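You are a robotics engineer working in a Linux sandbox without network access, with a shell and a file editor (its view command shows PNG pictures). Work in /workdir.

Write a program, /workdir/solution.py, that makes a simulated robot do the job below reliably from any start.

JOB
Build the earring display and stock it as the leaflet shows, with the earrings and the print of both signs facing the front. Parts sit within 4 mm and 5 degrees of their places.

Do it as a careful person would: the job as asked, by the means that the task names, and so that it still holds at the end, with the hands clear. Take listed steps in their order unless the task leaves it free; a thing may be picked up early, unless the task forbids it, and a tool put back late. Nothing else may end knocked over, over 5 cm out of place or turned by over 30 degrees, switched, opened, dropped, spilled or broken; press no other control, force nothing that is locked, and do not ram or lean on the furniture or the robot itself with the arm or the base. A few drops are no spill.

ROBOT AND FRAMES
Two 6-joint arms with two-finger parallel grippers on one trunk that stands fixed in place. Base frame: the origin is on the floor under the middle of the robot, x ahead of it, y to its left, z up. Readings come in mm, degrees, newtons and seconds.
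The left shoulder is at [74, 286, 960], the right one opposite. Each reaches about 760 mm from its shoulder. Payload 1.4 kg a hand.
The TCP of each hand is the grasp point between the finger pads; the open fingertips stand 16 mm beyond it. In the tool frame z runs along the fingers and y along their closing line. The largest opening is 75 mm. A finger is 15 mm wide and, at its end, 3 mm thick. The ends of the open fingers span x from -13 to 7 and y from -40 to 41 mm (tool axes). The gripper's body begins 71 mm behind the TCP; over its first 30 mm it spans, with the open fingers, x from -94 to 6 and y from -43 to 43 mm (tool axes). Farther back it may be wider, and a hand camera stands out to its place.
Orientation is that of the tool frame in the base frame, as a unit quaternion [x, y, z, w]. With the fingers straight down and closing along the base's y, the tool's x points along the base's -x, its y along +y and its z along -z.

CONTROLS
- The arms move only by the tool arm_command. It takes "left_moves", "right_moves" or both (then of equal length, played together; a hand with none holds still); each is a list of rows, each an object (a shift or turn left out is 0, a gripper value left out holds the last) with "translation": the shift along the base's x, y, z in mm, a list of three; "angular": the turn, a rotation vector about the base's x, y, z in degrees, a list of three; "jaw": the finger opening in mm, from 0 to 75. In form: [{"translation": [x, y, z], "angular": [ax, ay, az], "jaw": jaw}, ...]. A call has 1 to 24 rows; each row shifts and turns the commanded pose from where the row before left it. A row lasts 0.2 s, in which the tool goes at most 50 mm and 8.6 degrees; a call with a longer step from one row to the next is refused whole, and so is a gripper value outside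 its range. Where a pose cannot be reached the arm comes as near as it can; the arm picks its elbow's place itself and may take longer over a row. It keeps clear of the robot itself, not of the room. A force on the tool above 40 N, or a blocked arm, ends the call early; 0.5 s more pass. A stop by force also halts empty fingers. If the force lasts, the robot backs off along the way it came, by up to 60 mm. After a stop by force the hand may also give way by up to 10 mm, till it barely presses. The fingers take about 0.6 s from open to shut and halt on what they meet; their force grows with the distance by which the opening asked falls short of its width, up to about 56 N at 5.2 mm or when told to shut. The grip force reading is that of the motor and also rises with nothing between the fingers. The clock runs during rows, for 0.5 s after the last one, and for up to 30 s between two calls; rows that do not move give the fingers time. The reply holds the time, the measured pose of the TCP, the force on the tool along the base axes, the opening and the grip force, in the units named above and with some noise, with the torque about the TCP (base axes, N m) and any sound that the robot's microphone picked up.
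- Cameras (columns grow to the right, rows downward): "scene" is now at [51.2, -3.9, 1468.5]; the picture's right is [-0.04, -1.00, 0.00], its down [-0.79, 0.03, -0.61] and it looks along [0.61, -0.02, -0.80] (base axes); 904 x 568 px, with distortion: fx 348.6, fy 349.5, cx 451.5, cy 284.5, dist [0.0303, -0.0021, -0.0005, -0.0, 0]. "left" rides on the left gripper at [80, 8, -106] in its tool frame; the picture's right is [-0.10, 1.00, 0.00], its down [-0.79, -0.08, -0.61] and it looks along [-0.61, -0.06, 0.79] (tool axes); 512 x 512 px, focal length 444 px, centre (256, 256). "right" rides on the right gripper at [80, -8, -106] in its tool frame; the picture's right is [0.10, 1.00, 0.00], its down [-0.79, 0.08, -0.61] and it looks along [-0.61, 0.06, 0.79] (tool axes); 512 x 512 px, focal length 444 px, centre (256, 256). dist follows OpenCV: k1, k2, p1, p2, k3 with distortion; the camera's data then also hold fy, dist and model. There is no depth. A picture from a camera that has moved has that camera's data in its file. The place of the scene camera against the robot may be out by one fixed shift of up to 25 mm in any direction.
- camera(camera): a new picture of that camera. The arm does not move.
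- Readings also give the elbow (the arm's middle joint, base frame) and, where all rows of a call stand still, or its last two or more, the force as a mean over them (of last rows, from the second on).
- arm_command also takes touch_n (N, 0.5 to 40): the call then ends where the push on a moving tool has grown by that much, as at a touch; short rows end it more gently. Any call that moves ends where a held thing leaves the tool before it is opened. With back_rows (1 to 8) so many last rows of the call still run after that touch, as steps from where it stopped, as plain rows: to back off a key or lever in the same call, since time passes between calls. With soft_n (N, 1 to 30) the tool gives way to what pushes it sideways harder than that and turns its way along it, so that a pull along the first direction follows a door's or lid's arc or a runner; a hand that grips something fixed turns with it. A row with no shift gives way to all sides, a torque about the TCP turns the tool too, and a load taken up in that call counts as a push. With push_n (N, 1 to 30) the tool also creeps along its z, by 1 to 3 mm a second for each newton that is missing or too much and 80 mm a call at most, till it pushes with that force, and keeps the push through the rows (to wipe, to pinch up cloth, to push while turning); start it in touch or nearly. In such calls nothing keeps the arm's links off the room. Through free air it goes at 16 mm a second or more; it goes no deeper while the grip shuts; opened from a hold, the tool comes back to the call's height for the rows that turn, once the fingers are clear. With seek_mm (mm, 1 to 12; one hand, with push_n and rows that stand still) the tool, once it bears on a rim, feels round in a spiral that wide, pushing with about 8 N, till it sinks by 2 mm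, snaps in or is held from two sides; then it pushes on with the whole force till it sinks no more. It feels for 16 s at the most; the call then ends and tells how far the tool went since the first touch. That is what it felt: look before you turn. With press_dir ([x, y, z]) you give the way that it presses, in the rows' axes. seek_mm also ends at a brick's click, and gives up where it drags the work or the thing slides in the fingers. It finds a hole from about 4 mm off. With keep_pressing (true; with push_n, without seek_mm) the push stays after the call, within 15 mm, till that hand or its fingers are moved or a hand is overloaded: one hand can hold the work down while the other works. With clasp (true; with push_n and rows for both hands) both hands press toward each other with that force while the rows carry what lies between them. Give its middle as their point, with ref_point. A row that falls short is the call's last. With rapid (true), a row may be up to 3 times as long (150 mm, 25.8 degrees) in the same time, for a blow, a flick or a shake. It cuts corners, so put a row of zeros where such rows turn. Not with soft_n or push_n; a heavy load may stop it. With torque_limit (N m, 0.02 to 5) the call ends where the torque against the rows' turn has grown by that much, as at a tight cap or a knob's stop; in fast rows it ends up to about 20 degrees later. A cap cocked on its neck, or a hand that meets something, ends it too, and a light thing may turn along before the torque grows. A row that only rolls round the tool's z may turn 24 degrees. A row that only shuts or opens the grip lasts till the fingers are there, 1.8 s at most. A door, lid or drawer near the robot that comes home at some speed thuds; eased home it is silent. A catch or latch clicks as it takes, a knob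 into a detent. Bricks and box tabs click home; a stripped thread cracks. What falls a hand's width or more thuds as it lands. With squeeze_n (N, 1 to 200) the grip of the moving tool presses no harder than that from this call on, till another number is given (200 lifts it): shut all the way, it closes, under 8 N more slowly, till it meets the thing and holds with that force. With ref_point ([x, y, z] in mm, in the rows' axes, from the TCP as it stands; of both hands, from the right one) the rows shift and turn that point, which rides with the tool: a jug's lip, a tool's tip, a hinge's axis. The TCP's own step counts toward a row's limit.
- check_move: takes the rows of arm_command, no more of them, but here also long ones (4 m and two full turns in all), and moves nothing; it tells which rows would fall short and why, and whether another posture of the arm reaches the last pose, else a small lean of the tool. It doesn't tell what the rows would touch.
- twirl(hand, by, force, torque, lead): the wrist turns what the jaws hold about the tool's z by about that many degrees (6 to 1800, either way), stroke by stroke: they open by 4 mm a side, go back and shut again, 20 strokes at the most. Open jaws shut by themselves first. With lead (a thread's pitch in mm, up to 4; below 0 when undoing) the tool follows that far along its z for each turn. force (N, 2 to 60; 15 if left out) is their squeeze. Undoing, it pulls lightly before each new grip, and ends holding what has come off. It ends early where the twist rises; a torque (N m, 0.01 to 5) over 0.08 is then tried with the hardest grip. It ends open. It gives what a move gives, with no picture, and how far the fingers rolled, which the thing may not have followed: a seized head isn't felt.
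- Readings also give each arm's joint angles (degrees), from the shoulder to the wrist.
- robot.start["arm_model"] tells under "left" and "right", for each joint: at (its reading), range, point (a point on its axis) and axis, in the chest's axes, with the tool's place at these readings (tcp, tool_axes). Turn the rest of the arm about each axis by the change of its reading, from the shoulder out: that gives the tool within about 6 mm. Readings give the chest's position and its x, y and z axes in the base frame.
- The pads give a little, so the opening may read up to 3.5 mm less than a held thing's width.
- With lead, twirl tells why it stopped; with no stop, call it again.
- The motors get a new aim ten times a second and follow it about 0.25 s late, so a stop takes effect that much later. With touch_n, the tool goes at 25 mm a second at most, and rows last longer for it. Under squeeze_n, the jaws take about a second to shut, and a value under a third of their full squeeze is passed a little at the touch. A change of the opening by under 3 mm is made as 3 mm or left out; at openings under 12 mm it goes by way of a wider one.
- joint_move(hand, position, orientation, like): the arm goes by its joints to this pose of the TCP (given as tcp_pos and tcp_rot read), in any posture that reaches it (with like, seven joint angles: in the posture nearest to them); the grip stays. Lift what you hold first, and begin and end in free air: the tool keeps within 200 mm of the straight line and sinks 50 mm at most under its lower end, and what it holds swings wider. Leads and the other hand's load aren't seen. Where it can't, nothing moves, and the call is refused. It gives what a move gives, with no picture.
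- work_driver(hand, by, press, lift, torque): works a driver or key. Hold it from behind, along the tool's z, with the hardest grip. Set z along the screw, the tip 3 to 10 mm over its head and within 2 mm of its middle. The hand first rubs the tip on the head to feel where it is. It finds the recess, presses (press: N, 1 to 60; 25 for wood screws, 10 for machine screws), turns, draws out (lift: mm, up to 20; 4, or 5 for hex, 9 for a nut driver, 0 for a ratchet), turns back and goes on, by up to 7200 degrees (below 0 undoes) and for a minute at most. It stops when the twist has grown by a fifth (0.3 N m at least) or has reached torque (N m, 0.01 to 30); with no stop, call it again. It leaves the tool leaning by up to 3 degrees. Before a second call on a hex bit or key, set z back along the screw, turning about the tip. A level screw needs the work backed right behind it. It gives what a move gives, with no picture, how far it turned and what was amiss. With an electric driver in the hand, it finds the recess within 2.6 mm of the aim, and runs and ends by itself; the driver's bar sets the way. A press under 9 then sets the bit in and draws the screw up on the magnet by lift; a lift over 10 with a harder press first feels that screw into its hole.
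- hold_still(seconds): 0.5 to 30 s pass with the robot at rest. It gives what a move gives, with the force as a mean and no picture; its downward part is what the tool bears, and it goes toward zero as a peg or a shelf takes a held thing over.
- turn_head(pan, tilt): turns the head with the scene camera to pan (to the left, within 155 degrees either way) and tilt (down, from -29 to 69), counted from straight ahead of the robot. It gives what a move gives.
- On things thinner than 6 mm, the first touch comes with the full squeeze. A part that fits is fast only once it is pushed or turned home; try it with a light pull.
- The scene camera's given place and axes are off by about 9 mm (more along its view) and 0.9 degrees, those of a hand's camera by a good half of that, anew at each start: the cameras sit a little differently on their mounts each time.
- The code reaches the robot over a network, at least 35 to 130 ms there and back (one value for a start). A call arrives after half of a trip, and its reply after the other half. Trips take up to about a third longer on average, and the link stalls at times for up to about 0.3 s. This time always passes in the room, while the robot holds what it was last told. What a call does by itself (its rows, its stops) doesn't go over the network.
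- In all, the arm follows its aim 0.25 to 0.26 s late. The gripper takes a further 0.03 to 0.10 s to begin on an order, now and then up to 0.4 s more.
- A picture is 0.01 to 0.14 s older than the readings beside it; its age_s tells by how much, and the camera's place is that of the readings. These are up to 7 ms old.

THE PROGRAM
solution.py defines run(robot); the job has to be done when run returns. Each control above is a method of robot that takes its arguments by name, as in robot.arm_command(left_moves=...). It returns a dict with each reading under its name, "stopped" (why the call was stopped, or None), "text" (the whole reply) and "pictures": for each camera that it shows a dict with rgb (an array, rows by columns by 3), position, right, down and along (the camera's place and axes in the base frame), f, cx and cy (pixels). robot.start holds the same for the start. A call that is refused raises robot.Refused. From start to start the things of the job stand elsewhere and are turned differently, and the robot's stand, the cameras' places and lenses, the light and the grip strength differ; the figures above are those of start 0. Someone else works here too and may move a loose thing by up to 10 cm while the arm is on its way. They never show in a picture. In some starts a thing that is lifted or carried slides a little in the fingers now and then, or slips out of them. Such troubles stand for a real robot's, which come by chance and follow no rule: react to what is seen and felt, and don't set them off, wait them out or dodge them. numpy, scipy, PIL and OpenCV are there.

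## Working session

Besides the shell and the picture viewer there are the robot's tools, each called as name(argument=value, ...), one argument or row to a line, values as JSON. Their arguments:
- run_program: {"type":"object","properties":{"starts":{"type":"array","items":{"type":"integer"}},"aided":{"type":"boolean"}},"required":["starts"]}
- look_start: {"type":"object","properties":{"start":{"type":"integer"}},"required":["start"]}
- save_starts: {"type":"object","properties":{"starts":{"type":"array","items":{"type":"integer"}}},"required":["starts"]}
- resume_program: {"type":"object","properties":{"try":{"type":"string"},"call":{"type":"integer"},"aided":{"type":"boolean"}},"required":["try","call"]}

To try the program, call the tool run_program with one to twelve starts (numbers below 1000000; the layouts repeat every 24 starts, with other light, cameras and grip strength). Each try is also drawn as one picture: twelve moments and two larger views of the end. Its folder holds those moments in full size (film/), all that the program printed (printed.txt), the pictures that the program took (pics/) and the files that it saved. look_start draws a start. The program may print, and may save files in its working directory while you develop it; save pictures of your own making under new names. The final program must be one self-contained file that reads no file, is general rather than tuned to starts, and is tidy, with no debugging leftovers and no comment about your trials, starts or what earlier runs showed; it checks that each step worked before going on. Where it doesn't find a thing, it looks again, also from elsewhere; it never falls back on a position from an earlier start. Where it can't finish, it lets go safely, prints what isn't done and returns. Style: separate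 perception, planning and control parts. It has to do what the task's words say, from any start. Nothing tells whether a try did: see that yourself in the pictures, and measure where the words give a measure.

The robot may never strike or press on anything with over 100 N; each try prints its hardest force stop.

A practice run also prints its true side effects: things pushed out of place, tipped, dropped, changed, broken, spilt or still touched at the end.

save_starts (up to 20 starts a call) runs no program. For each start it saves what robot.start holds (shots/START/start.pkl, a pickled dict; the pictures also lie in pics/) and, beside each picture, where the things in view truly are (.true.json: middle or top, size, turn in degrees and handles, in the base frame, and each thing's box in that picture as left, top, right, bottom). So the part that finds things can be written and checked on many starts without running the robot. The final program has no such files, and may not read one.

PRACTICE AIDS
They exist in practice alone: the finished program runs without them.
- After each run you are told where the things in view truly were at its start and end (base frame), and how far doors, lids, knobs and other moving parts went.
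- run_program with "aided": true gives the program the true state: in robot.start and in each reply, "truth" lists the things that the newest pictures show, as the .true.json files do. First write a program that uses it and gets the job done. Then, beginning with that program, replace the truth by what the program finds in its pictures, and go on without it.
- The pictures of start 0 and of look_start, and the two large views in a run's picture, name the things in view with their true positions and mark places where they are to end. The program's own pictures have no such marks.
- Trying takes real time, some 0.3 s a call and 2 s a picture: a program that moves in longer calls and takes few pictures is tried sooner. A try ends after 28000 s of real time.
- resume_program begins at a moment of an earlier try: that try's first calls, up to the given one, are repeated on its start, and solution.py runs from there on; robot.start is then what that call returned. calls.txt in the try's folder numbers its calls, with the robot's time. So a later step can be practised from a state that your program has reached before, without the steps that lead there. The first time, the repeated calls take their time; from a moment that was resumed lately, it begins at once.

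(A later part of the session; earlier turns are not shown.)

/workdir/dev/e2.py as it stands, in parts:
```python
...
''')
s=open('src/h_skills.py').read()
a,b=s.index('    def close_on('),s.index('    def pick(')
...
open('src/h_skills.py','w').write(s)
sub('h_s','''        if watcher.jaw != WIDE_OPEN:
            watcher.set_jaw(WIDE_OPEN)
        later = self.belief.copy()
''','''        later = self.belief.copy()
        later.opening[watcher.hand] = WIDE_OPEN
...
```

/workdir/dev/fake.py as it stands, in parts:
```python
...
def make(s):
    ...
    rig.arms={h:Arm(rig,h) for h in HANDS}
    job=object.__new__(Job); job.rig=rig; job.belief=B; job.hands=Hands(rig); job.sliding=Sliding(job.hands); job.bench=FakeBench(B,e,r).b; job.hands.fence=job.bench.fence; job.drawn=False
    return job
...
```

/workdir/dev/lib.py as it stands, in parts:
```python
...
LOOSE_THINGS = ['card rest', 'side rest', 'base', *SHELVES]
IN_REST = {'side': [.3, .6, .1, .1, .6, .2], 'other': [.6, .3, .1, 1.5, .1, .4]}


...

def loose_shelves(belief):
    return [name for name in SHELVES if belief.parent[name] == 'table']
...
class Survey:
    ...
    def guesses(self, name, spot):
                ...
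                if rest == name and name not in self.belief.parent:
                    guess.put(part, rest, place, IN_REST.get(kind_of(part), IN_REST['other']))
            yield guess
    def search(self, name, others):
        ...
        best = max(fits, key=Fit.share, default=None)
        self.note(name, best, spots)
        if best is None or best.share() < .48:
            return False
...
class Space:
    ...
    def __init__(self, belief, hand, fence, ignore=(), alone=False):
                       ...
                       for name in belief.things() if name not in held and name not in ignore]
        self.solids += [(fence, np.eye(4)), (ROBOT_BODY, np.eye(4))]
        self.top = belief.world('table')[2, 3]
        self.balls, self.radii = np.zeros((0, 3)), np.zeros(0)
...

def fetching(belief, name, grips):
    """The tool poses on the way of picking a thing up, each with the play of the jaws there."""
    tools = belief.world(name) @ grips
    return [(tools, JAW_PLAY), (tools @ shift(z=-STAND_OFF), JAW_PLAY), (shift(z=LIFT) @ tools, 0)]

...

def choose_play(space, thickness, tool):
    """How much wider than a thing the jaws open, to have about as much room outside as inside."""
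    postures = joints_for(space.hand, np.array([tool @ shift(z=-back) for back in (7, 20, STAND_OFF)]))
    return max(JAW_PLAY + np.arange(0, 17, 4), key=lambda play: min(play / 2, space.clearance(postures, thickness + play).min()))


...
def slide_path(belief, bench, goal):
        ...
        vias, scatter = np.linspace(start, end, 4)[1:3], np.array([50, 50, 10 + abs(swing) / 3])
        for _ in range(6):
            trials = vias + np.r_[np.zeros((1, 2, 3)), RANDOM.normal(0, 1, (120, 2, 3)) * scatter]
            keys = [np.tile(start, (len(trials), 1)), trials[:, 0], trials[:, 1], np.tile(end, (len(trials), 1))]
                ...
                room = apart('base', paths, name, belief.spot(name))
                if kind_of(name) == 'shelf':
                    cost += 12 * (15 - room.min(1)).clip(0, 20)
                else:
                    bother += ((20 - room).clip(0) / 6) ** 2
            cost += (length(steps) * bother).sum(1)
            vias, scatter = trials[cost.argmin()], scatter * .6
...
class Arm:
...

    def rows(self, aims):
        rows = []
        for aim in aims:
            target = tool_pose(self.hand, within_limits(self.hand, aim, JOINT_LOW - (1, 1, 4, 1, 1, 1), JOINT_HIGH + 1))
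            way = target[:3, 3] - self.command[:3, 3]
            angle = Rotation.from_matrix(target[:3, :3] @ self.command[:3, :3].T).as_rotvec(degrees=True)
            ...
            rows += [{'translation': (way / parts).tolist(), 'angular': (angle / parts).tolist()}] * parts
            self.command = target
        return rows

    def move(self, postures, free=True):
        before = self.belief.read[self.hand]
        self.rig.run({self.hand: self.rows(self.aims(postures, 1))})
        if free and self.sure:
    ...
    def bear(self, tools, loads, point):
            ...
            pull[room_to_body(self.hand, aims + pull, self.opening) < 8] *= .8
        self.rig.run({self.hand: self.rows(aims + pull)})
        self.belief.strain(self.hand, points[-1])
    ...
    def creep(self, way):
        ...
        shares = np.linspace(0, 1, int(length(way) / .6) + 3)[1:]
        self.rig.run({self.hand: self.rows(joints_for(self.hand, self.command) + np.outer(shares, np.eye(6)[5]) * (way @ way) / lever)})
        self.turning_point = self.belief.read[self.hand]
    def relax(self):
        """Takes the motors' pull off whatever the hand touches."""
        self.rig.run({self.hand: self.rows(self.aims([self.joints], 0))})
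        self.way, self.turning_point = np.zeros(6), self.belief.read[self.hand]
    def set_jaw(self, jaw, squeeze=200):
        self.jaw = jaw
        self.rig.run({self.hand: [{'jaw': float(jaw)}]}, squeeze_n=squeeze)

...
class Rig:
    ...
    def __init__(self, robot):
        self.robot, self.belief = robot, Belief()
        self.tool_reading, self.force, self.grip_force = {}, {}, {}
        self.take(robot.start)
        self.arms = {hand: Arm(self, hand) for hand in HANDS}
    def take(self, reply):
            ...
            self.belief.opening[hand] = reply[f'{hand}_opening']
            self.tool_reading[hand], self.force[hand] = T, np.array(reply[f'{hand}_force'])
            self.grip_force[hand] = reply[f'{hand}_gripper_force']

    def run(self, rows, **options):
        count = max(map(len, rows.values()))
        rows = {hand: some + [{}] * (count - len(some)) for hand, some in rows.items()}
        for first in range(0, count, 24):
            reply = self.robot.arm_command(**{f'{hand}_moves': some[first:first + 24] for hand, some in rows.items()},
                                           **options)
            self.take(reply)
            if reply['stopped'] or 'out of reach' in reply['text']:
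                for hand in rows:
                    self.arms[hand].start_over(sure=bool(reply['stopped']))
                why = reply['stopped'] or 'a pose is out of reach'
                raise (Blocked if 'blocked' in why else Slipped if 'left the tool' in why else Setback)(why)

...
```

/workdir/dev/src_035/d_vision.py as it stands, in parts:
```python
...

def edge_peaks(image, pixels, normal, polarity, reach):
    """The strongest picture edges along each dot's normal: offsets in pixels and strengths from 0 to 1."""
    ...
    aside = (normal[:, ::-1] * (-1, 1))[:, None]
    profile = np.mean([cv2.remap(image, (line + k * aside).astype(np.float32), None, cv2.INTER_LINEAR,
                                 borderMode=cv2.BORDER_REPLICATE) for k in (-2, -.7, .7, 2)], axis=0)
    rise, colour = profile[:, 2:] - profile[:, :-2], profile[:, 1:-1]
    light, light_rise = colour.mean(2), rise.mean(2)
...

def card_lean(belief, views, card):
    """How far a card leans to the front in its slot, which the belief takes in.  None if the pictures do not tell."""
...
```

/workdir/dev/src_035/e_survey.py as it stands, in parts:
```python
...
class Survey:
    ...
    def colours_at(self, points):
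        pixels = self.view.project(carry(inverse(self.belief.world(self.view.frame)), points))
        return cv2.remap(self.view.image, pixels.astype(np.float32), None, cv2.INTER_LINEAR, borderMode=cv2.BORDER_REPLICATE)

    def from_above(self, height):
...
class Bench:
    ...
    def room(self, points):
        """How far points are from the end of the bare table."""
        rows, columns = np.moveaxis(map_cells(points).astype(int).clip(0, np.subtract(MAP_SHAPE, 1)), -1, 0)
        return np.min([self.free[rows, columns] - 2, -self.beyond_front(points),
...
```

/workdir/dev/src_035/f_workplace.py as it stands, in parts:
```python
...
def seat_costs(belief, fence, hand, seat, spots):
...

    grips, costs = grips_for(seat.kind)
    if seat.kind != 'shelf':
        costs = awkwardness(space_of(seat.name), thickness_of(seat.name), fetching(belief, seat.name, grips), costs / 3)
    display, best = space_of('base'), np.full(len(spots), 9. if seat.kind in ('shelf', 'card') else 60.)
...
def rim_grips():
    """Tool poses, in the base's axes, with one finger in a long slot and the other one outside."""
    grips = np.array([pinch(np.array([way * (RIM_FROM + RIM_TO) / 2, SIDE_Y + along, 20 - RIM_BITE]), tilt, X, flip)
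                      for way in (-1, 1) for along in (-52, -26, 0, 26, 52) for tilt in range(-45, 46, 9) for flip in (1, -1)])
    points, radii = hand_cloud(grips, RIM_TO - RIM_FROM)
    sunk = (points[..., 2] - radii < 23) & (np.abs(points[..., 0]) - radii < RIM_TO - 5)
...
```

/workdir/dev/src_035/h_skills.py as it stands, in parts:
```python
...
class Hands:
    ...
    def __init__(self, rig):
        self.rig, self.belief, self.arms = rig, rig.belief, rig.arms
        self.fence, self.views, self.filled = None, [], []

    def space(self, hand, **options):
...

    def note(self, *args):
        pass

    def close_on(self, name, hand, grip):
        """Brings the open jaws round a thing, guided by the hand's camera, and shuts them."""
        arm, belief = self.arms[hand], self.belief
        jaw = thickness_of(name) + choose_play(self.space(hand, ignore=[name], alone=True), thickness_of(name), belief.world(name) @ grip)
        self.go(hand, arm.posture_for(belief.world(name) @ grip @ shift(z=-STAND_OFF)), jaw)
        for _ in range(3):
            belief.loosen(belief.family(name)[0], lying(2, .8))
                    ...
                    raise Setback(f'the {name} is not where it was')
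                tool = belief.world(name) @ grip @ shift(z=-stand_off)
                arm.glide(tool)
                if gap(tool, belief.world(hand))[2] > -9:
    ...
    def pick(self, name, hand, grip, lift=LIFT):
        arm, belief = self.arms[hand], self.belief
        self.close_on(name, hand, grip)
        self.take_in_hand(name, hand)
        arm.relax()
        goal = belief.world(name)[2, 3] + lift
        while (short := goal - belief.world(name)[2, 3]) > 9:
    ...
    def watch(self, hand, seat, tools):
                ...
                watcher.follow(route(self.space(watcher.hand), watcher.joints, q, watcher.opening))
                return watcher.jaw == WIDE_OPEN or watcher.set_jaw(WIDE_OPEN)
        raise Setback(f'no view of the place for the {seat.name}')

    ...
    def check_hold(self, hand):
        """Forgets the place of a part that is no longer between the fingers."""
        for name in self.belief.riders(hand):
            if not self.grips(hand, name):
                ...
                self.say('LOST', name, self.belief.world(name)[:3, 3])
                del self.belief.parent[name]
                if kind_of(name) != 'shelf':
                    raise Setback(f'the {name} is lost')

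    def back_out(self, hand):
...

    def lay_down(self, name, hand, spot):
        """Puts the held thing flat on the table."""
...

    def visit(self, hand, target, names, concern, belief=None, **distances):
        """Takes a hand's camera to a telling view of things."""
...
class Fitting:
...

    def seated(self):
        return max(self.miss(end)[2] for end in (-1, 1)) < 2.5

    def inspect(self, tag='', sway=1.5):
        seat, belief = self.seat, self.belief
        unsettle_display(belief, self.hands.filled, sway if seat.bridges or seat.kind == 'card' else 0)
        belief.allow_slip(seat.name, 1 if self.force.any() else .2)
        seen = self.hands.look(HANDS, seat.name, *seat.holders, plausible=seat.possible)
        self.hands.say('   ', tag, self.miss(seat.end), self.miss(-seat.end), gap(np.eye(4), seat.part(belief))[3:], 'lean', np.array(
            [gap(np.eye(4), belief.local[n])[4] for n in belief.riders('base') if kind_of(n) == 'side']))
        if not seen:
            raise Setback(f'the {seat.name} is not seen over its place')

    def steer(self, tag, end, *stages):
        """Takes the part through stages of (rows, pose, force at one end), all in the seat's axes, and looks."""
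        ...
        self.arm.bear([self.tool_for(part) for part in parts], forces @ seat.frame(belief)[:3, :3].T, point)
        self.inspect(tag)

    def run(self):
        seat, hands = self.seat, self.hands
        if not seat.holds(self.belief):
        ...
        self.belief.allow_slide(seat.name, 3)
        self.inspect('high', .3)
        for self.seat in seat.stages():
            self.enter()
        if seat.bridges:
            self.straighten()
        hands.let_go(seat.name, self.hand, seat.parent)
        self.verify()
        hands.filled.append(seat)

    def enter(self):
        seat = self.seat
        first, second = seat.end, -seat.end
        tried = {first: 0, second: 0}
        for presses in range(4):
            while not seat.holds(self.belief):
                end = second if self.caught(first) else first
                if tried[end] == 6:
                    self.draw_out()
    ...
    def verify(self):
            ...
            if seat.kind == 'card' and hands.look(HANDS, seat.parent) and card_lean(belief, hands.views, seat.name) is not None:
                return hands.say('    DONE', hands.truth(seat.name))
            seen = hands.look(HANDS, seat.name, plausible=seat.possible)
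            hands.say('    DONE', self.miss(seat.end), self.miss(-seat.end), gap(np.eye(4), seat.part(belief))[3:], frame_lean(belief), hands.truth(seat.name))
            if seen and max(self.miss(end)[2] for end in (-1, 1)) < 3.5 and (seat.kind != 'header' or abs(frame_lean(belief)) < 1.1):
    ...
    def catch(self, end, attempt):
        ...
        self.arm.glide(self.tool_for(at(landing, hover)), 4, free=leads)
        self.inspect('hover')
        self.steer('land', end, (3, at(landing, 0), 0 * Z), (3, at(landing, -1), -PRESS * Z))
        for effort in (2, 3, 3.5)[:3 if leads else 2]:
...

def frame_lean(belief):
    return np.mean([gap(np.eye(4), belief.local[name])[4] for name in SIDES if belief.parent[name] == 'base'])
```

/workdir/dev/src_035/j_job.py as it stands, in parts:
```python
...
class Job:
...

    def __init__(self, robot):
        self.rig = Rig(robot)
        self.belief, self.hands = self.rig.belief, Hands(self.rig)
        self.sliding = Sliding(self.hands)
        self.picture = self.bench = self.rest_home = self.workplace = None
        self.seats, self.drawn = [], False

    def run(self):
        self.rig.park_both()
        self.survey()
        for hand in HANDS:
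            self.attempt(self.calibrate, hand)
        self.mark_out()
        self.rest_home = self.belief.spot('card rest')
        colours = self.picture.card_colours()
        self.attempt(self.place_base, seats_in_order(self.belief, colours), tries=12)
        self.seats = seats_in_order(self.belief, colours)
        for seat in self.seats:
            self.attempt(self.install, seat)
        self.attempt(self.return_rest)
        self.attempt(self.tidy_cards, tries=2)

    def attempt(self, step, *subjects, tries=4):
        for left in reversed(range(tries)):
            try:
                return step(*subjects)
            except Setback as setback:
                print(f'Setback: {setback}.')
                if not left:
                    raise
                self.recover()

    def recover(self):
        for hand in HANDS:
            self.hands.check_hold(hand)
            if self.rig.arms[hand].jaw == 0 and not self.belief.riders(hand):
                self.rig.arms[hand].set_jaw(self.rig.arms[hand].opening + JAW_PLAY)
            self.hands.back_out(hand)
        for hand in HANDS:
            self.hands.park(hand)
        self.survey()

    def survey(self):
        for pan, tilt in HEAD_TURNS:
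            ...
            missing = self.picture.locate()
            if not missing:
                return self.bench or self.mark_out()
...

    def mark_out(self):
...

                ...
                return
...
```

```bash
cd /workdir/dev; cat > y2.py <<'E'
from ed import sub
import re,glob
# ---- debug lines are marked and left out of the final build
sub('e_s',"        self.note(name, best, spots)\n","        self.note(name, best, spots) #D\n")
sub('e_s',"    def note(self, *args):\n        pass\n\n","")
sub('h_s',"    def note(self, *args):\n        pass\n\n","")
sub('h_s',"""        self.hands.say('   ', tag, self.miss(seat.end), self.miss(-seat.end), gap(np.eye(4), seat.part(belief))[3:], 'lean', np.array(
            [gap(np.eye(4), belief.local[n])[4] for n in belief.riders('base') if kind_of(n) == 'side']))
""","""        self.hands.say('   ', tag_of(), self.miss(seat.end), self.miss(-seat.end), gap(np.eye(4), seat.part(belief))[3:], 'lean', np.array([gap(np.eye(4), belief.local[n])[4] for n in belief.riders('base') if kind_of(n) == 'side']))
""")
sub('h_s',"                return hands.say('    DONE', hands.truth(seat.name))\n","                hands.say('    DONE', hands.truth(seat.name))\n                return\n")
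sub('h_s',"def inspect(self, tag='', sway=1.5):","def inspect(self, sway=1.5):")
sub('h_s',"def steer(self, tag, end, *stages):","def steer(self, end, *stages):")
sub('h_s',"self.inspect(tag)","self.inspect()")
sub('h_s',"self.inspect('high', .3)","self.inspect(sway=.3)")
sub('h_s',"self.inspect('hover')","self.inspect()")
for f in glob.glob('src/*.py'):
    s=open(f).read()
    s=re.sub(r"self\.steer\('[a-z]+', ","self.steer(",s)
    s='\n'.join(l+' #D' if re.match(r"\s*(self\.)?(hands\.)?(say|note)\(",l) and not l.endswith('#D') else l for l in s.split('\n'))
    open(f,'w').write(s)

# ---- a card that leans in a shelf is taken with an upright hand
sub('f_pl','''def fetching(belief, name, grips):
    """The tool poses on the way of picking a thing up, each with the play of the jaws there."""
    tools = belief.world(name) @ grips
''','''def as_gripped(belief, name):
    """The pose by which a thing is taken.  A card that leans in a shelf is taken with an upright hand."""
    if belief.parent[name] not in SHELVES:
        return belief.world(name)
    standing = belief.world(belief.parent[name]) @ upright(belief, name)
    return pose(carry(belief.world(name), 30 * Z) - carry(standing, 30 * Z)) @ standing


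def fetching(belief, name, grips):
    """The tool poses on the way of picking a thing up, each with the play of the jaws there."""
    tools = as_gripped(belief, name) @ grips
''')
sub('f_pl',"        self.solids += [(fence, np.eye(4)), (ROBOT_BODY, np.eye(4))]\n","        self.solids += [(shape, np.eye(4)) for shape in (fence, ROBOT_BODY) if shape]\n")
sub('h_s','''        jaw = thickness_of(name) + choose_play(self.space(hand, ignore=[name], alone=True), thickness_of(name), belief.world(name) @ grip)
        self.go(hand, arm.posture_for(belief.world(name) @ grip @ shift(z=-STAND_OFF)), jaw)
''','''        tool = as_gripped(belief, name) @ grip
        jaw = choose_jaw(self.space(hand, ignore=[name], alone=True), thickness_of(name), tool)
        self.go(hand, arm.posture_for(tool @ shift(z=-STAND_OFF)), jaw)
''')
sub('h_s',"                tool = belief.world(name) @ grip @ shift(z=-stand_off)\n","                tool = as_gripped(belief, name) @ grip @ shift(z=-stand_off)\n")
sub('f_pl','''def choose_play(space, thickness, tool):
    """How much wider than a thing the jaws open, to have about as much room outside as inside."""
    postures = joints_for(space.hand, np.array([tool @ shift(z=-back) for back in (7, 20, STAND_OFF)]))
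    return max(JAW_PLAY + np.arange(0, 17, 4), key=lambda play: min(play / 2, space.clearance(postures, thickness + play).min()))
''','''def choose_jaw(space, thickness, tool):
    """How wide the jaws open round a thing, to have about as much room outside as inside."""
    postures = joints_for(space.hand, np.array([tool @ shift(z=-back) for back in (7, 20, STAND_OFF)]))
    return max(thickness + JAW_PLAY + np.arange(0, 17, 4),
               key=lambda jaw: min((jaw - thickness) / 2, space.clearance(postures, jaw).min()))
''')

# ---- refusals
sub('g_c','''        count = max(map(len, rows.values()))
        rows = {hand: some + [{}] * (count - len(some)) for hand, some in rows.items()}
        for first in range(0, count, 24):
            reply = self.robot.arm_command(**{f'{hand}_moves': some[first:first + 24] for hand, some in rows.items()},
                                           **options)
            self.take(reply)
            if reply['stopped'] or 'out of reach' in reply['text']:
                for hand in rows:
                    self.arms[hand].start_over(sure=bool(reply['stopped']))
                why = reply['stopped'] or 'a pose is out of reach'
''','''        for first in range(0, len(rows), 24):
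            try:
                reply = self.robot.arm_command(**{f'{hand}_moves': rows[first:first + 24]}, **options)
            except self.robot.Refused as refusal:
                self.arms[hand].start_over(sure=False)
                raise Setback(f'a move was refused ({refusal})') from refusal
            self.take(reply)
            if reply['stopped'] or 'out of reach' in reply['text']:
                self.arms[hand].start_over(sure=bool(reply['stopped']))
                why = reply['stopped'] or 'a pose is out of reach'
''')
sub('g_c',"def run(self, rows, **options):","def run(self, hand, rows, **options):")
sub('g_c',"self.rig.run({self.hand: self.rows(self.aims(postures, 1))})","self.send(self.aims(postures, 1))")
sub('g_c',"self.rig.run({self.hand: self.rows(aims + pull)})","self.send(aims + pull)")
sub('g_c',"self.rig.run({self.hand: self.rows(joints_for(self.hand, self.command) + np.outer(shares, np.eye(6)[5]) * (way @ way) / lever)})","self.send(joints_for(self.hand, self.command) + np.outer(shares, np.eye(6)[5]) * (way @ way) / lever)")
sub('g_c',"self.rig.run({self.hand: self.rows(self.aims([self.joints], 0))})","self.send(self.aims([self.joints], 0))")
sub('g_c',"self.rig.run({self.hand: [{'jaw': float(jaw)}]}, squeeze_n=squeeze)","self.rig.run(self.hand, [{'jaw': float(min(jaw, WIDE_OPEN))}], squeeze_n=squeeze)")
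sub('g_c',"    def rows(self, aims):\n","    def send(self, aims):\n")
sub('g_c',"            self.command = target\n        return rows\n","            self.command = target\n        self.rig.run(self.hand, rows)\n")
sub('g_c',"""            target = tool_pose(self.hand, within_limits(self.hand, aim, JOINT_LOW - (1, 1, 4, 1, 1, 1), JOINT_HIGH + 1))
""","""            aim = within_limits(self.hand, aim, JOINT_LOW - (1, 1, 4, 1, 1, 1), JOINT_HIGH + 1)
            target = tool_pose(self.hand, aim)
""")
sub('g_c',"        self.tool_reading, self.force, self.grip_force = {}, {}, {}\n","        self.tool_reading = {}\n")
sub('g_c',"""            self.tool_reading[hand], self.force[hand] = T, np.array(reply[f'{hand}_force'])
            self.grip_force[hand] = reply[f'{hand}_gripper_force']
""","""            self.tool_reading[hand] = T
""")

# ---- origins, putting back, lost parts
sub('h_s',"        self.fence, self.views, self.filled = None, [], []\n","        self.fence, self.views, self.filled, self.origin = None, [], [], {}\n")
sub('h_s',"""        self.close_on(name, hand, grip)
        self.take_in_hand(name, hand)
""","""        self.close_on(name, hand, grip)
        self.origin[name] = belief.parent[name], belief.local[name]
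        self.take_in_hand(name, hand)
""")
sub('h_s','''        """Forgets the place of a part that is no longer between the fingers."""
''','''        """A shelf that has left the fingers is to be sought all over the table, another part in its old slot."""
''')
sub('h_s',"""                del self.belief.parent[name]
                if kind_of(name) != 'shelf':
                    raise Setback(f'the {name} is lost')
""","""                if kind_of(name) == 'shelf':
                    del self.belief.parent[name]
                else:
                    self.belief.put(name, *self.origin[name], 2 * play_in_rest(name))
""")
sub('e_s',"IN_REST = {'side': [.3, .6, .1, .1, .6, .2], 'other': [.6, .3, .1, 1.5, .1, .4]}\n","")
sub('e_s',"def loose_shelves(belief):","""def play_in_rest(name):
    return np.array([.3, .6, .1, .1, .6, .2] if kind_of(name) == 'side' else [.6, .3, .1, 1.5, .1, .4])


def loose_shelves(belief):""")
sub('e_s',"IN_REST.get(kind_of(part), IN_REST['other'])","play_in_rest(part)")
s=open('src/h_skills.py').read()
a=s.index("    def lay_down("); b=s.index("    def visit(")
s=s[:a]+'''    def set_down(self, name, hand, parent, place):
        """Lowers the held thing gently to a place on the table or in a rest, and lets go."""
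        arm, belief = self.arms[hand], self.belief

        def tool(height):
            return shift(z=height) @ belief.world(parent) @ place @ inverse(belief.local[name])

        self.go(hand, arm.posture_for(tool(30)))
        if parent != 'table':
            self.look([hand], name, parent)
            arm.settle(tool(18), tool(18) @ belief.local[name], np.array([1, .5, 2, 1, 1, 1]))
        arm.glide(tool(8), free=parent == 'table')
        arm.bear([tool(height) for height in (6, 4, 2, 0, 0, 0)], -np.outer((0, 0, 0, 1, 2, 2), Z),
                 belief.world(name)[:3, 3])
        self.let_go(name, hand, parent)
        if parent == 'table':
            belief.put(name, 'table', flat(belief.spot(name)), lying(4, 2))
        self.look([hand], name)

    def put_back(self):
        """Returns whatever the hands hold to where they took it from."""
        for hand in HANDS:
            for name in self.belief.riders(hand):
                self.set_down(name, hand, *self.origin[name])

    def draw_back(self):
        """Takes both arms out of the work and out of the scene camera's view.  They keep the parts that they carry."""
        for hand, arm in self.arms.items():
            self.check_hold(hand)
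            if arm.jaw == 0 and not self.belief.riders(hand):
                arm.set_jaw(arm.opening + JAW_PLAY)
            self.back_out(hand)
        for hand in HANDS:
            self.park(hand)

'''+s[b:]
open('src/h_skills.py','w').write(s)
sub('h_s',"""                return watcher.jaw == WIDE_OPEN or watcher.set_jaw(WIDE_OPEN)
""","""                if watcher.jaw != WIDE_OPEN:
                    watcher.set_jaw(WIDE_OPEN)
                return
""")
sub('h_s',"""        for self.seat in seat.stages():
            self.enter()
        if seat.bridges:
            self.straighten()
""","""        try:
            for self.seat in seat.stages():
                self.enter()
            if seat.bridges:
                self.straighten()
        except Slipped:
            if not seat.holds(self.belief):
                raise
            self.belief.allow_slide(seat.name, 6)
""")

# ---- righting
s=open('src/h_skills.py').read()
a=s.index("    def run(self):\n        self.straddle()"); b=s.index("def frame_lean(")
s=s[:a]+'''    def close_in(self, lean):
        """Narrows the fingers round the card's top without touching it."""
        for _ in range(4):
            miss = -.88 * lean - self.offset()
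            if abs(miss) < .5:
                break
            self.creep(miss)
            lean = self.lean() or lean
        self.set_gap(FORK_NARROW)

    def push(self, way, goal, blind_goal):
        """Pushes the card's top to the back (1) or the front (-1) until it leans to that side by the goal."""
        for _ in range(14):
            lean = self.lean()
            self.hands.say('      pushed', self.forced(way)) #D
            if self.forced(way) > blind_goal if lean is None else max(self.forced(way), -way * lean) > goal:
                return
            self.creep(way * np.clip(goal - 3.5 - self.forced(way), 1, 3.5))

    def run(self):
        self.straddle()
        for attempt in range(3):
            lean = self.lean()
            if lean is not None and abs(lean) < LEAN_ALLOWED or lean is None and attempt:
                break
            self.close_in(lean or 0)
            self.push(1, 4.5, 3.2)
            self.push(-1, -1 + .5 * attempt, -1 + .5 * attempt)
            self.hands.rig.wait(2.5)
            self.set_gap(FORK_OPEN)
            self.hands.say('      open') #D
        self.arm.glide(shift(z=STAND_OFF) @ self.belief.world(self.hand), 4)


'''+s[b:]
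open('src/h_skills.py','w').write(s)

# ---- the job
s=open('src/j_job.py').read()
a=s.index("    def __init__(self, robot):"); b=s.index("    def survey(self):")
s=s[:a]+'''    def __init__(self, robot):
        self.rig = Rig(robot)
        self.belief, self.hands = self.rig.belief, Hands(self.rig)
        self.sliding = Sliding(self.hands)
        self.picture = self.bench = self.workplace = self.rest_home = None
        self.seats, self.drawn = [], False
        self.undone = ['base', *SIDES, *SHELVES, *CARDS, 'price', 'header', 'card rest', 'upright cards']

    def run(self):
        self.rig.park_both()
        self.attempt(self.survey, tries=2)
        for hand in HANDS:
            self.attempt(self.calibrate, hand)
        self.mark_out()
        colours = self.picture.card_colours()
        self.attempt(self.place_base, seats_in_order(self.belief, colours), tries=12)
        self.undone.remove('base')
        self.seats = seats_in_order(self.belief, colours)
        for seat in self.seats:
            self.attempt(self.install, seat, tries=5)
            self.undone.remove(seat.name)
        self.attempt(self.return_rest)
        self.undone.remove('card rest')
        self.attempt(self.tidy_cards, tries=3)
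        self.undone.remove('upright cards')

    def attempt(self, step, *subjects, tries=4):
        for number in range(1, tries + 1):
            try:
                if number > 1:
                    self.hands.draw_back()
                    self.survey()
                return step(*subjects)
            except Setback as setback:
                if number == tries:
                    raise
                print(f'Trying again: {setback}.')

    def leave(self):
        """Ends with the hands empty and clear of everything."""
        for step in (self.hands.draw_back, self.hands.put_back, self.hands.draw_back):
            try:
                step()
            except Setback as setback:
                print(f'While clearing the hands: {setback}.')

'''+s[b:]
a=s.index("def run(robot):")
s=s[:a]+'''def run(robot):
    job = Job(robot)
    try:
        job.run()
    except Setback as setback:
        print(f'Giving up: {setback}.  Not done: {", ".join(job.undone)}.')
    job.leave()
'''
open('src/j_job.py','w').write(s)
sub('j_j',"""            if not missing:
                return self.bench or self.mark_out()
""","""            if not missing:
                if self.bench is None:
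                    self.mark_out()
                return
""")
sub('j_j',"""        for hand in HANDS:
            for name in belief.riders(hand):
                self.hands.lay_down(name, hand, self.parking[name])
""","""        self.hands.put_back()
""")
sub('j_j',"                    self.parking = {name: spot}\n","")
sub('j_j',"return hands.lay_down(name, hand, spot)","return hands.set_down(name, hand, 'table', flat(spot))")
sub('j_j',"""                self.sliding.draw_rest(spot)
""","""                if self.rest_home is None:
                    self.rest_home = belief.spot('card rest')
                self.sliding.draw_rest(spot)
""")
sub('j_j',"""    def return_rest(self):
        for _ in range(4):
""","""    def return_rest(self):
        if self.rest_home is None:
            return
        for _ in range(4):
""")
sub('j_j',"        for _ in range(5):\n            leans","        for _ in range(6):\n            leans")
E
python3 y2.py
cat > build.py <<'E'
import sys,glob,os
d=os.path.dirname(os.path.abspath(__file__))
s='\n\n'.join(open(f).read() for f in sorted(glob.glob(d+'/src/*.py')))
open(d+'/lib.py','w').write(s+'\n\n'+open(d+'/dv.py').read())
if sys.argv[1:]==['final']: open(d+'/../solution.py','w').write('\n'.join(l for l in s.split('\n') if not l.endswith('#D')))
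elif len(sys.argv)>1: open(d+'/../solution.py','w').write('\n\n'.join([s]+[open(d+'/'+f).read() for f in sys.argv[1:]]))
E
cat >> dv.py <<'E'

def tag_of():
    import sys
    f=sys._getframe(2); f=f.f_back if f.f_code.co_name=='steer' else f
    return {'run':'high','catch':'catch%d'%(f.f_lineno-f.f_code.co_firstlineno)}.get(f.f_code.co_name,f.f_code.co_name)
Hands.note=Survey.note=Hands.say=Hands.truth=lambda *a:None
E
sed -i 's/job.drawn=False/job.drawn=False; job.rest_home=None/; s/; job.rest_home=B.spot(.card rest.)//' fake.py
python3 build.py dv.py rec.py; grep -n "#D" src/*.py | wc -l; awk 'length>120 && !/#D$/ {print FILENAME": "FNR": "length}' src/*.py | wc -l; bash all.sh 12 23
```

```text
23
39
12 [385  80 267] PARK RIMl23 RIMl36 si:l3 si:l4 sh:l4 sh:l4 sh:l5 ca:r5 ca:r5 ca:r4 Dca:r1 STAGE ca:r3 ca:l3 ca:r4 ca:r4 pr:r3 he:r6 PUSHr13 Sca:l2 Sca:l2 Sca:l2 Sca:l2 Sca:l2 Sca:l2 t71
23 [385  50 270] PARK RIMl47 si:l3 si:l3 sh:l4 sh:l5 sh:l5 ca:r4 ca:r5 ca:r3 ca:r8 ca:r3 Dca:r1 ca:r3 pr:r3 he:r7 PUSHr15 Sca:l2 Sca:l2 Sca:l2 Sca:l2 Sca:l2 Sca:l2 t75
```

```bash
cd /workdir/dev; awk 'length>120 && !/#D$/ {print substr(FILENAME,5,4)":"$0}' src/*.py
```

```text
b_mo:    """The posture between limits that comes nearest to the tool pose of another; the tool rather leans than falls short."""
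b_mo:            q[free] += np.linalg.solve(J.T @ J + .1 * np.eye(free.sum()), J.T @ (gap(tool_pose(hand, q), tool) * weights))
b_mo:    """The edges of a plate whose outline runs clockwise as seen from the side that 'half', half its thickness, points to."""
b_mo:        edges += [(point + way * half, point + ways[k] + way * half, normals[k], way * across, False) for way in (1, -1)]
b_mo:    boxes = [((x0, -2.5, z), (x1, 2.5, 44)) for x0, x1, z in ((-110, 110, HALVING_DEPTH), (-110, -b, 0), (-a, a, 0), (b, 110, 0))]
b_mo:SIDES, SHELVES, CARDS = ([f'{kind} {k + 1}' for k in range(count)] for kind, count in (('side', 2), ('shelf', 3), ('card', 6)))
c_be:              'card': [.2, .1, .05, .7, .05, .1], 'price': [.1, .1, .05, .3, .05, .1], 'header': [.5, .3, .1, .5, .05, .1]}
d_vi:                centres = np.vstack([carry(to_camera, HAND_BALLS[:, :3]), carry(inverse(belief.world(self.frame)), links)])
d_vi:        """A piece: view, owner, pose in the camera, its sensitivity, points, tangents, ways to the bright side, edges."""
d_vi:                weight = spots.weight * trust * np.minimum(1, 2 * np.bincount(spots.edge, trust)[spots.edge] / spots.fellows)
e_su:        lens, plain = (np.array([[focal, 0, centre[0]], [0, fy, centre[1]], [0, 0, 1]]) for fy in (picture.get('fy', focal), focal))
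e_su:        return cv2.remap(self.view.image, pixels.astype(np.float32), None, cv2.INTER_LINEAR, borderMode=cv2.BORDER_REPLICATE)
e_su:        return np.log(15 + self.colours_at(np.dstack([places, np.full(MAP_SHAPE, self.belief.world('table')[2, 3] + height)])))
e_su:        turned = (cv2.warpAffine(pattern, cv2.getRotationMatrix2D((middle, middle), yaw, 1), pattern.shape) for yaw in yaws)
e_su:        return {CARDS[k]: colour for k, colour in zip(redness.argsort(), ('teal', 'teal', 'white', 'white', 'pink', 'pink'))}
e_su:        (first_row, first), (_, last) = map_cells(np.array([[front + 15, left], [front, right]])).clip(0, None).astype(int)
e_su:        (far_row, beside), (near_row, _) = map_cells(np.array([[back - 30, left + 25], [edge + 15, 0]])).clip(0, None).astype(int)
f_pl:            return all((space.clearance(postures[k::4], opening) > needed[k::4]).all() for k in range(min(4, len(postures))))
f_pl:    """Tool pose that pinches a plate along 'across', leaning in its plane, with the lowest fingertip corner at point."""
f_pl:    """Where to draw the hand back to, in the plane of its pads: clear of all things, and along its fingers if that will do."""
f_pl:    poses = np.array([turn_about(point + Z * FORK_DEPTH / 2, X, lean) @ pinch(point, tilt, Y, flip) for tilt, flip, lean in cases])
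f_se:        halving = Seat(self.name, [(holder, point - HALVING_DEPTH * Z) for holder, point in self.ends], HALVING_DEPTH, 5)
f_wo:        return Space(belief, hand, fence, ignore={seat.name, *belief.things()} - set(belief.family(name)) | {seat.name}, alone=True)
f_wo:        room = np.min([display.room(*hand_cloud(tools, thickness_of(seat.name) + play)) for tools, play in stages], axis=0)
f_wo:    """Spots that take the base to its goal, clear of the rests and of as many shelves as may be, turning near the robot."""
f_wo:    spots = grid(np.arange(300, 621, 10), np.arange(-500, 560, 15), FACING + np.array([0, -15, 15, -30, 30, 70, 90, 110]))
f_wo:                      for way in (-1, 1) for along in (-52, -26, 0, 26, 52) for tilt in range(-45, 46, 9) for flip in (1, -1)])
g_co:        """Moves the fingertips slowly to the side by the roll joint alone, which has the shortest lever and jerks least."""
g_co:            q = np.array([-sign * angles[0], angles[1], angles[3], angles[4], sign * (angles[5] - 90), -sign * angles[6]])
h_sk:        """Corrects the belief by a picture from each camera, if they show the subjects about where they are expected."""
h_sk:            if seat.kind == 'card' and hands.look(HANDS, seat.parent) and card_lean(belief, hands.views, seat.name) is not None:
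h_sk:            if seen and max(self.miss(end)[2] for end in (-1, 1)) < 3.5 and (seat.kind != 'header' or abs(frame_lean(belief)) < 1.1):
h_sk:                   (3, at(1.5, 1, .5), along - Z + .7 * Y), (3, at(1, 0, .2), .7 * along - Z - .7 * Y), (2, at(0, 0, 0), -2 * Z))
h_sk:            if abs(frame_lean(self.belief)) < (.7 if seat.kind == 'header' else 1.2) or abs(off) < 2 and seat.kind == 'shelf':
h_sk:        """The least lean to one side that the finger on the other side forces; at the top, a millimetre makes a degree."""
h_sk:        self.hands.go(self.hand, self.arm.posture_for(shift(z=STAND_OFF) @ self.place() @ self.fork), FORK_OPEN + self.slant)
j_jo:        hands.visit(hand, belief.world('base')[:3, 3], ['base'], lambda later: later.sensitivity(hand, 'base'), near=300)
j_jo:        if belief.parent[seat.name] == 'card rest' and not self.drawn and (awkward or seat.name == handle_of_rest(belief)):
j_jo:                            lambda guess: np.array([guess.sensitivity(card, guess.parent[card])[3] for card in unclear]),
```

```bash
cd /workdir/dev; cat > y3.py <<'E'
from ed import sub
sub('b_m','"""The posture between limits that comes nearest to the tool pose of another; the tool rather leans than falls short."""','"""The posture between limits that comes nearest to the tool pose of another, leaning rather than short."""')
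sub('b_m',"""            q[free] += np.linalg.solve(J.T @ J + .1 * np.eye(free.sum()), J.T @ (gap(tool_pose(hand, q), tool) * weights))
""","""            error = gap(tool_pose(hand, q), tool) * weights
            q[free] += np.linalg.solve(J.T @ J + .1 * np.eye(free.sum()), J.T @ error)
""")
sub('b_m','''"""The edges of a plate whose outline runs clockwise as seen from the side that 'half', half its thickness, points to."""''','''"""The edges of a plate; its outline runs clockwise as seen from where 'half', half its thickness, points."""''')
sub('b_m',"""        edges += [(point + way * half, point + ways[k] + way * half, normals[k], way * across, False) for way in (1, -1)]
""","""        edges += [(point + way * half, point + ways[k] + way * half, normals[k], way * across, False)
                  for way in (1, -1)]
""")
sub('b_m',"""    boxes = [((x0, -2.5, z), (x1, 2.5, 44)) for x0, x1, z in ((-110, 110, HALVING_DEPTH), (-110, -b, 0), (-a, a, 0), (b, 110, 0))]
""","""    boxes = [((x0, -2.5, z), (x1, 2.5, 44))
             for x0, x1, z in ((-110, 110, HALVING_DEPTH), (-110, -b, 0), (-a, a, 0), (b, 110, 0))]
""")
sub('b_m',"""SIDES, SHELVES, CARDS = ([f'{kind} {k + 1}' for k in range(count)] for kind, count in (('side', 2), ('shelf', 3), ('card', 6)))
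""","""SIDES = ['side 1', 'side 2']
SHELVES = [f'shelf {k + 1}' for k in range(3)]
CARDS = [f'card {k + 1}' for k in range(6)]
""")
sub('c_b',"""              'card': [.2, .1, .05, .7, .05, .1], 'price': [.1, .1, .05, .3, .05, .1], 'header': [.5, .3, .1, .5, .05, .1]}
""","""              'card': [.2, .1, .05, .7, .05, .1], 'price': [.1, .1, .05, .3, .05, .1],
              'header': [.5, .3, .1, .5, .05, .1]}
""")
sub('d_v',"""                centres = np.vstack([carry(to_camera, HAND_BALLS[:, :3]), carry(inverse(belief.world(self.frame)), links)])
""","""                centres = np.vstack([carry(to_camera, HAND_BALLS[:, :3]),
                                     carry(inverse(belief.world(self.frame)), links)])
""")
sub('d_v','"""A piece: view, owner, pose in the camera, its sensitivity, points, tangents, ways to the bright side, edges."""','"""A piece: view, owner, pose in the camera, its sensitivity, points, tangents, bright sides, edges."""')
sub('d_v',"""                weight = spots.weight * trust * np.minimum(1, 2 * np.bincount(spots.edge, trust)[spots.edge] / spots.fellows)
""","""                wholeness = np.bincount(spots.edge, trust)[spots.edge] / spots.fellows
                weight = spots.weight * trust * np.minimum(1, 2 * wholeness)
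""")
sub('e_s',"""        lens, plain = (np.array([[focal, 0, centre[0]], [0, fy, centre[1]], [0, 0, 1]]) for fy in (picture.get('fy', focal), focal))
""","""        lens, plain = (np.array([[focal, 0, centre[0]], [0, fy, centre[1]], [0, 0, 1]])
                       for fy in (picture.get('fy', focal), focal))
""")
sub('e_s',"""        pixels = self.view.project(carry(inverse(self.belief.world(self.view.frame)), points))
        return cv2.remap(self.view.image, pixels.astype(np.float32), None, cv2.INTER_LINEAR, borderMode=cv2.BORDER_REPLICATE)
""","""        return sample(self.view.image, self.view.project(carry(inverse(self.belief.world(self.view.frame)), points)))
""")
sub('d_v',"""    profile = np.mean([cv2.remap(image, (line + k * aside).astype(np.float32), None, cv2.INTER_LINEAR,
                                 borderMode=cv2.BORDER_REPLICATE) for k in (-2, -.7, .7, 2)], axis=0)
""","""    profile = np.mean([sample(image, line + k * aside) for k in (-2, -.7, .7, 2)], axis=0)
""")
sub('d_v',"def edge_peaks(","""def sample(image, pixels):
    return cv2.remap(image, pixels.astype(np.float32), None, cv2.INTER_LINEAR, borderMode=cv2.BORDER_REPLICATE)


def edge_peaks(""")
sub('e_s',"""        return np.log(15 + self.colours_at(np.dstack([places, np.full(MAP_SHAPE, self.belief.world('table')[2, 3] + height)])))
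""","""        level = np.full(MAP_SHAPE, self.belief.world('table')[2, 3] + height)
        return np.log(15 + self.colours_at(np.dstack([places, level])))
""")
sub('e_s',"""        turned = (cv2.warpAffine(pattern, cv2.getRotationMatrix2D((middle, middle), yaw, 1), pattern.shape) for yaw in yaws)
""","""        turned = (cv2.warpAffine(pattern, cv2.getRotationMatrix2D((middle, middle), yaw, 1), pattern.shape)
                  for yaw in yaws)
""")
sub('e_s',"""        return {CARDS[k]: colour for k, colour in zip(redness.argsort(), ('teal', 'teal', 'white', 'white', 'pink', 'pink'))}
""","""        return {CARDS[k]: ('teal', 'white', 'pink')[rank // 2] for rank, k in enumerate(redness.argsort())}
""")
sub('e_s',"map_cells(np.array([[front + 15, left], [front, right]])).clip(0, None).astype(int)","whole_cells([[front + 15, left], [front, right]])")
sub('e_s',"map_cells(np.array([[back - 30, left + 25], [edge + 15, 0]])).clip(0, None).astype(int)","whole_cells([[back - 30, left + 25], [edge + 15, 0]])")
sub('e_s',"np.moveaxis(map_cells(points).astype(int).clip(0, np.subtract(MAP_SHAPE, 1)), -1, 0)","np.moveaxis(whole_cells(points), -1, 0)")
sub('e_s',"def play_in_rest(","""def whole_cells(points):
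    return map_cells(np.array(points)).astype(int).clip(0, np.subtract(MAP_SHAPE, 1))


def play_in_rest(""")
sub('f_pl',"""            return all((space.clearance(postures[k::4], opening) > needed[k::4]).all() for k in range(min(4, len(postures))))
""","""            return all((space.clearance(postures[k::4], opening) > needed[k::4]).all()
                       for k in range(min(4, len(postures))))
""")
sub('f_pl','''"""Tool pose that pinches a plate along 'across', leaning in its plane, with the lowest fingertip corner at point."""''','''"""Tool pose that pinches a plate along 'across', leaning in its plane, with the lowest corner at the point."""''')
sub('f_pl','"""Where to draw the hand back to, in the plane of its pads: clear of all things, and along its fingers if that will do."""','"""Where to draw the hand back to, in the plane of its pads: clear of all things, and best along its fingers."""')
sub('f_pl',"""    poses = np.array([turn_about(point + Z * FORK_DEPTH / 2, X, lean) @ pinch(point, tilt, Y, flip) for tilt, flip, lean in cases])
""","""    poses = np.array([turn_about(point + Z * FORK_DEPTH / 2, X, lean) @ pinch(point, tilt, Y, flip)
                      for tilt, flip, lean in cases])
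""")
sub('f_se',"""        halving = Seat(self.name, [(holder, point - HALVING_DEPTH * Z) for holder, point in self.ends], HALVING_DEPTH, 5)
""","""        lower_ends = [(holder, point - HALVING_DEPTH * Z) for holder, point in self.ends]
        halving = Seat(self.name, lower_ends, HALVING_DEPTH, 5)
""")
sub('f_wo',"""        return Space(belief, hand, fence, ignore={seat.name, *belief.things()} - set(belief.family(name)) | {seat.name}, alone=True)
""","""        strangers = set(belief.things()) - set(belief.family(name))
        return Space(belief, hand, fence, ignore=strangers | {seat.name}, alone=True)
""")
sub('f_wo',"""        room = np.min([display.room(*hand_cloud(tools, thickness_of(seat.name) + play)) for tools, play in stages], axis=0)
""","""        room = np.min([display.room(*hand_cloud(tools, thickness + play)) for tools, play in stages], axis=0)
""")
sub('f_wo',"""    grips, costs = grips_for(seat.kind)
""","""    (grips, costs), thickness = grips_for(seat.kind), thickness_of(seat.name)
""")
sub('f_wo',"awkwardness(space_of(seat.name), thickness_of(seat.name), fetching","awkwardness(space_of(seat.name), thickness, fetching")
sub('f_wo','"""Spots that take the base to its goal, clear of the rests and of as many shelves as may be, turning near the robot."""','"""Spots that take the base to its goal, clear of the rests and of most shelves, turning near the robot."""')
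sub('f_wo',"""    spots = grid(np.arange(300, 621, 10), np.arange(-500, 560, 15), FACING + np.array([0, -15, 15, -30, 30, 70, 90, 110]))
""","""    yaws = FACING + np.array([0, -15, 15, -30, 30, 70, 90, 110])
    spots = grid(np.arange(300, 621, 10), np.arange(-500, 560, 15), yaws)
""")
sub('f_wo',"""    grips = np.array([pinch(np.array([way * (RIM_FROM + RIM_TO) / 2, SIDE_Y + along, 20 - RIM_BITE]), tilt, X, flip)
                      for way in (-1, 1) for along in (-52, -26, 0, 26, 52) for tilt in range(-45, 46, 9) for flip in (1, -1)])
""","""    cases = grid((-1, 1), (-52, -26, 0, 26, 52), range(-45, 46, 9), (1, -1))
    grips = np.array([pinch(np.array([way * (RIM_FROM + RIM_TO) / 2, SIDE_Y + along, 20 - RIM_BITE]), tilt, X, flip)
                      for way, along, tilt, flip in cases])
""")
sub('g_c','"""Moves the fingertips slowly to the side by the roll joint alone, which has the shortest lever and jerks least."""','"""Moves the fingertips slowly sideways by the roll joint alone: it has the shortest lever and jerks least."""')
sub('g_c',"""            q = np.array([-sign * angles[0], angles[1], angles[3], angles[4], sign * (angles[5] - 90), -sign * angles[6]])
""","""            q = (np.delete(angles, 2) - (0, 0, 0, 0, 90, 0)) * (-sign, 1, 1, 1, sign, -sign)
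""")
sub('h_s','"""Corrects the belief by a picture from each camera, if they show the subjects about where they are expected."""','"""Corrects the belief by a picture from each camera, if they show the subjects about where expected."""')
sub('h_s',"""            if seat.kind == 'card' and hands.look(HANDS, seat.parent) and card_lean(belief, hands.views, seat.name) is not None:
                hands.say('    DONE', hands.truth(seat.name)) #D
                return
""","""            if seat.kind == 'card' and hands.look(HANDS, seat.parent):
                if card_lean(belief, hands.views, seat.name) is not None:
                    hands.say('    DONE', hands.truth(seat.name)) #D
                    return
""")
sub('h_s',"""            if seen and max(self.miss(end)[2] for end in (-1, 1)) < 3.5 and (seat.kind != 'header' or abs(frame_lean(belief)) < 1.1):
""","""            if seen and self.seated(3.5) and (seat.kind != 'header' or abs(frame_lean(belief)) < 1.1):
""")
sub('h_s',"""    def seated(self):
        return max(self.miss(end)[2] for end in (-1, 1)) < 2.5
""","""    def seated(self, allowed=2.5):
        return max(self.miss(end)[2] for end in (-1, 1)) < allowed
""")
sub('h_s',"""                   (3, at(1.5, 1, .5), along - Z + .7 * Y), (3, at(1, 0, .2), .7 * along - Z - .7 * Y), (2, at(0, 0, 0), -2 * Z))
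""","""                   (3, at(1.5, 1, .5), along - Z + .7 * Y), (3, at(1, 0, .2), .7 * along - Z - .7 * Y),
                   (2, at(0, 0, 0), -2 * Z))
""")
sub('h_s',"""        seat = self.seat
        for _ in range(4):
            off = frame_lean(self.belief) * RAD * (seat.frame(self.belief)[2, 3] - self.belief.world('base')[2, 3])
            if abs(frame_lean(self.belief)) < (.7 if seat.kind == 'header' else 1.2) or abs(off) < 2 and seat.kind == 'shelf':
                return
            self.steer(0, (4, shift(x=-off) @ seat.part(self.belief), 0 * Z))
""","""        seat, belief = self.seat, self.belief
        for _ in range(4):
            lean = frame_lean(belief)
            off = lean * RAD * (seat.frame(belief)[2, 3] - belief.world('base')[2, 3])
            if abs(lean) < .7 or seat.kind == 'shelf' and (abs(lean) < 1.2 or abs(off) < 2):
                return
            self.steer(0, (4, shift(x=-off) @ seat.part(belief), 0 * Z))
""")
sub('h_s','"""The least lean to one side that the finger on the other side forces; at the top, a millimetre makes a degree."""','"""The least lean to one side that the opposite finger forces; at the top, a millimetre makes a degree."""')
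sub('h_s',"""        self.hands.go(self.hand, self.arm.posture_for(shift(z=STAND_OFF) @ self.place() @ self.fork), FORK_OPEN + self.slant)
""","""        above = shift(z=STAND_OFF) @ self.place() @ self.fork
        self.hands.go(self.hand, self.arm.posture_for(above), FORK_OPEN + self.slant)
""")
sub('j_j',"""        hands.visit(hand, belief.world('base')[:3, 3], ['base'], lambda later: later.sensitivity(hand, 'base'), near=300)
""","""        target = belief.world('base')[:3, 3]
        hands.visit(hand, target, ['base'], lambda later: later.sensitivity(hand, 'base'), near=300)
""")
sub('j_j',"""        awkward = self.grip_cost(belief, seat) > AWKWARD
        if belief.parent[seat.name] == 'card rest' and not self.drawn and (awkward or seat.name == handle_of_rest(belief)):
""","""        awkward, in_rest = self.grip_cost(belief, seat) > AWKWARD, belief.parent[seat.name] == 'card rest'
        if in_rest and not self.drawn and (awkward or seat.name == handle_of_rest(belief)):
""")
sub('j_j',"""        elif awkward and seat.kind == 'card' and seat is not self.seats[-4] and belief.parent[seat.name] == 'card rest':
""","""        elif awkward and in_rest and seat.kind == 'card' and seat is not self.seats[-4]:
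""")
sub('j_j',"""                hands.visit(hand, np.mean([belief.world(card)[:3, 3] for card in unclear], axis=0) + 30 * Z,
                            steady_family(belief, 'base') + unclear,
                            lambda guess: np.array([guess.sensitivity(card, guess.parent[card])[3] for card in unclear]),
                            belief=later, near=200)
""","""                target = np.mean([belief.world(card)[:3, 3] for card in unclear], axis=0) + 30 * Z
                hands.visit(hand, target, steady_family(belief, 'base') + unclear,
                            functools.partial(lean_sensitivity, cards=unclear), belief=later, near=200)
""")
sub('d_v',"def card_lean(","""def lean_sensitivity(belief, cards):
    return np.array([belief.sensitivity(card, belief.parent[card])[3] for card in cards])


def card_lean(""")
E
python3 y3.py; awk 'length>120 && !/#D$/ {print substr(FILENAME,5,4)":"$0}' src/*.py; grep -n "seats\[-" src/*.py; sed -n '/def bring_within_reach/,/def return_rest/p' src/j_job.py
```

```text
src/j_job.py:140:            spot = choose_drawn_spot(belief, self.bench, self.seats[-1])
src/j_job.py:149:        elif awkward and in_rest and seat.kind == 'card' and seat is not self.seats[-4]:
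src/j_job.py:151:            self.install(slot_seat(seat.name, self.seats[-4].parent, CARD_X, 0, 11))
    def bring_within_reach(self, seat):
        """Where no one grip suits both a part's place and its seat, the part is moved on the way."""
        belief = self.belief
        awkward, in_rest = self.grip_cost(belief, seat) > AWKWARD, belief.parent[seat.name] == 'card rest'
        if in_rest and not self.drawn and (awkward or seat.name == handle_of_rest(belief)):
            spot = choose_drawn_spot(belief, self.bench, self.seats[-1])
            if length(stride(belief.spot('card rest'), spot)) > 10:
                if self.rest_home is None:
                    self.rest_home = belief.spot('card rest')
                self.sliding.draw_rest(spot)
            self.drawn, awkward = True, self.grip_cost(belief, seat) > AWKWARD
        if awkward and seat.kind == 'shelf':
            self.set_aside(seat.name, belief.spot('base')[None], lambda later: self.grip_cost(later, seat) < AWKWARD)
            self.grip_cost(belief, seat)
        elif awkward and in_rest and seat.kind == 'card' and seat is not self.seats[-4]:
            self.hands.say('STAGE') #D
            self.install(slot_seat(seat.name, self.seats[-4].parent, CARD_X, 0, 11))

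    def return_rest(self):
```

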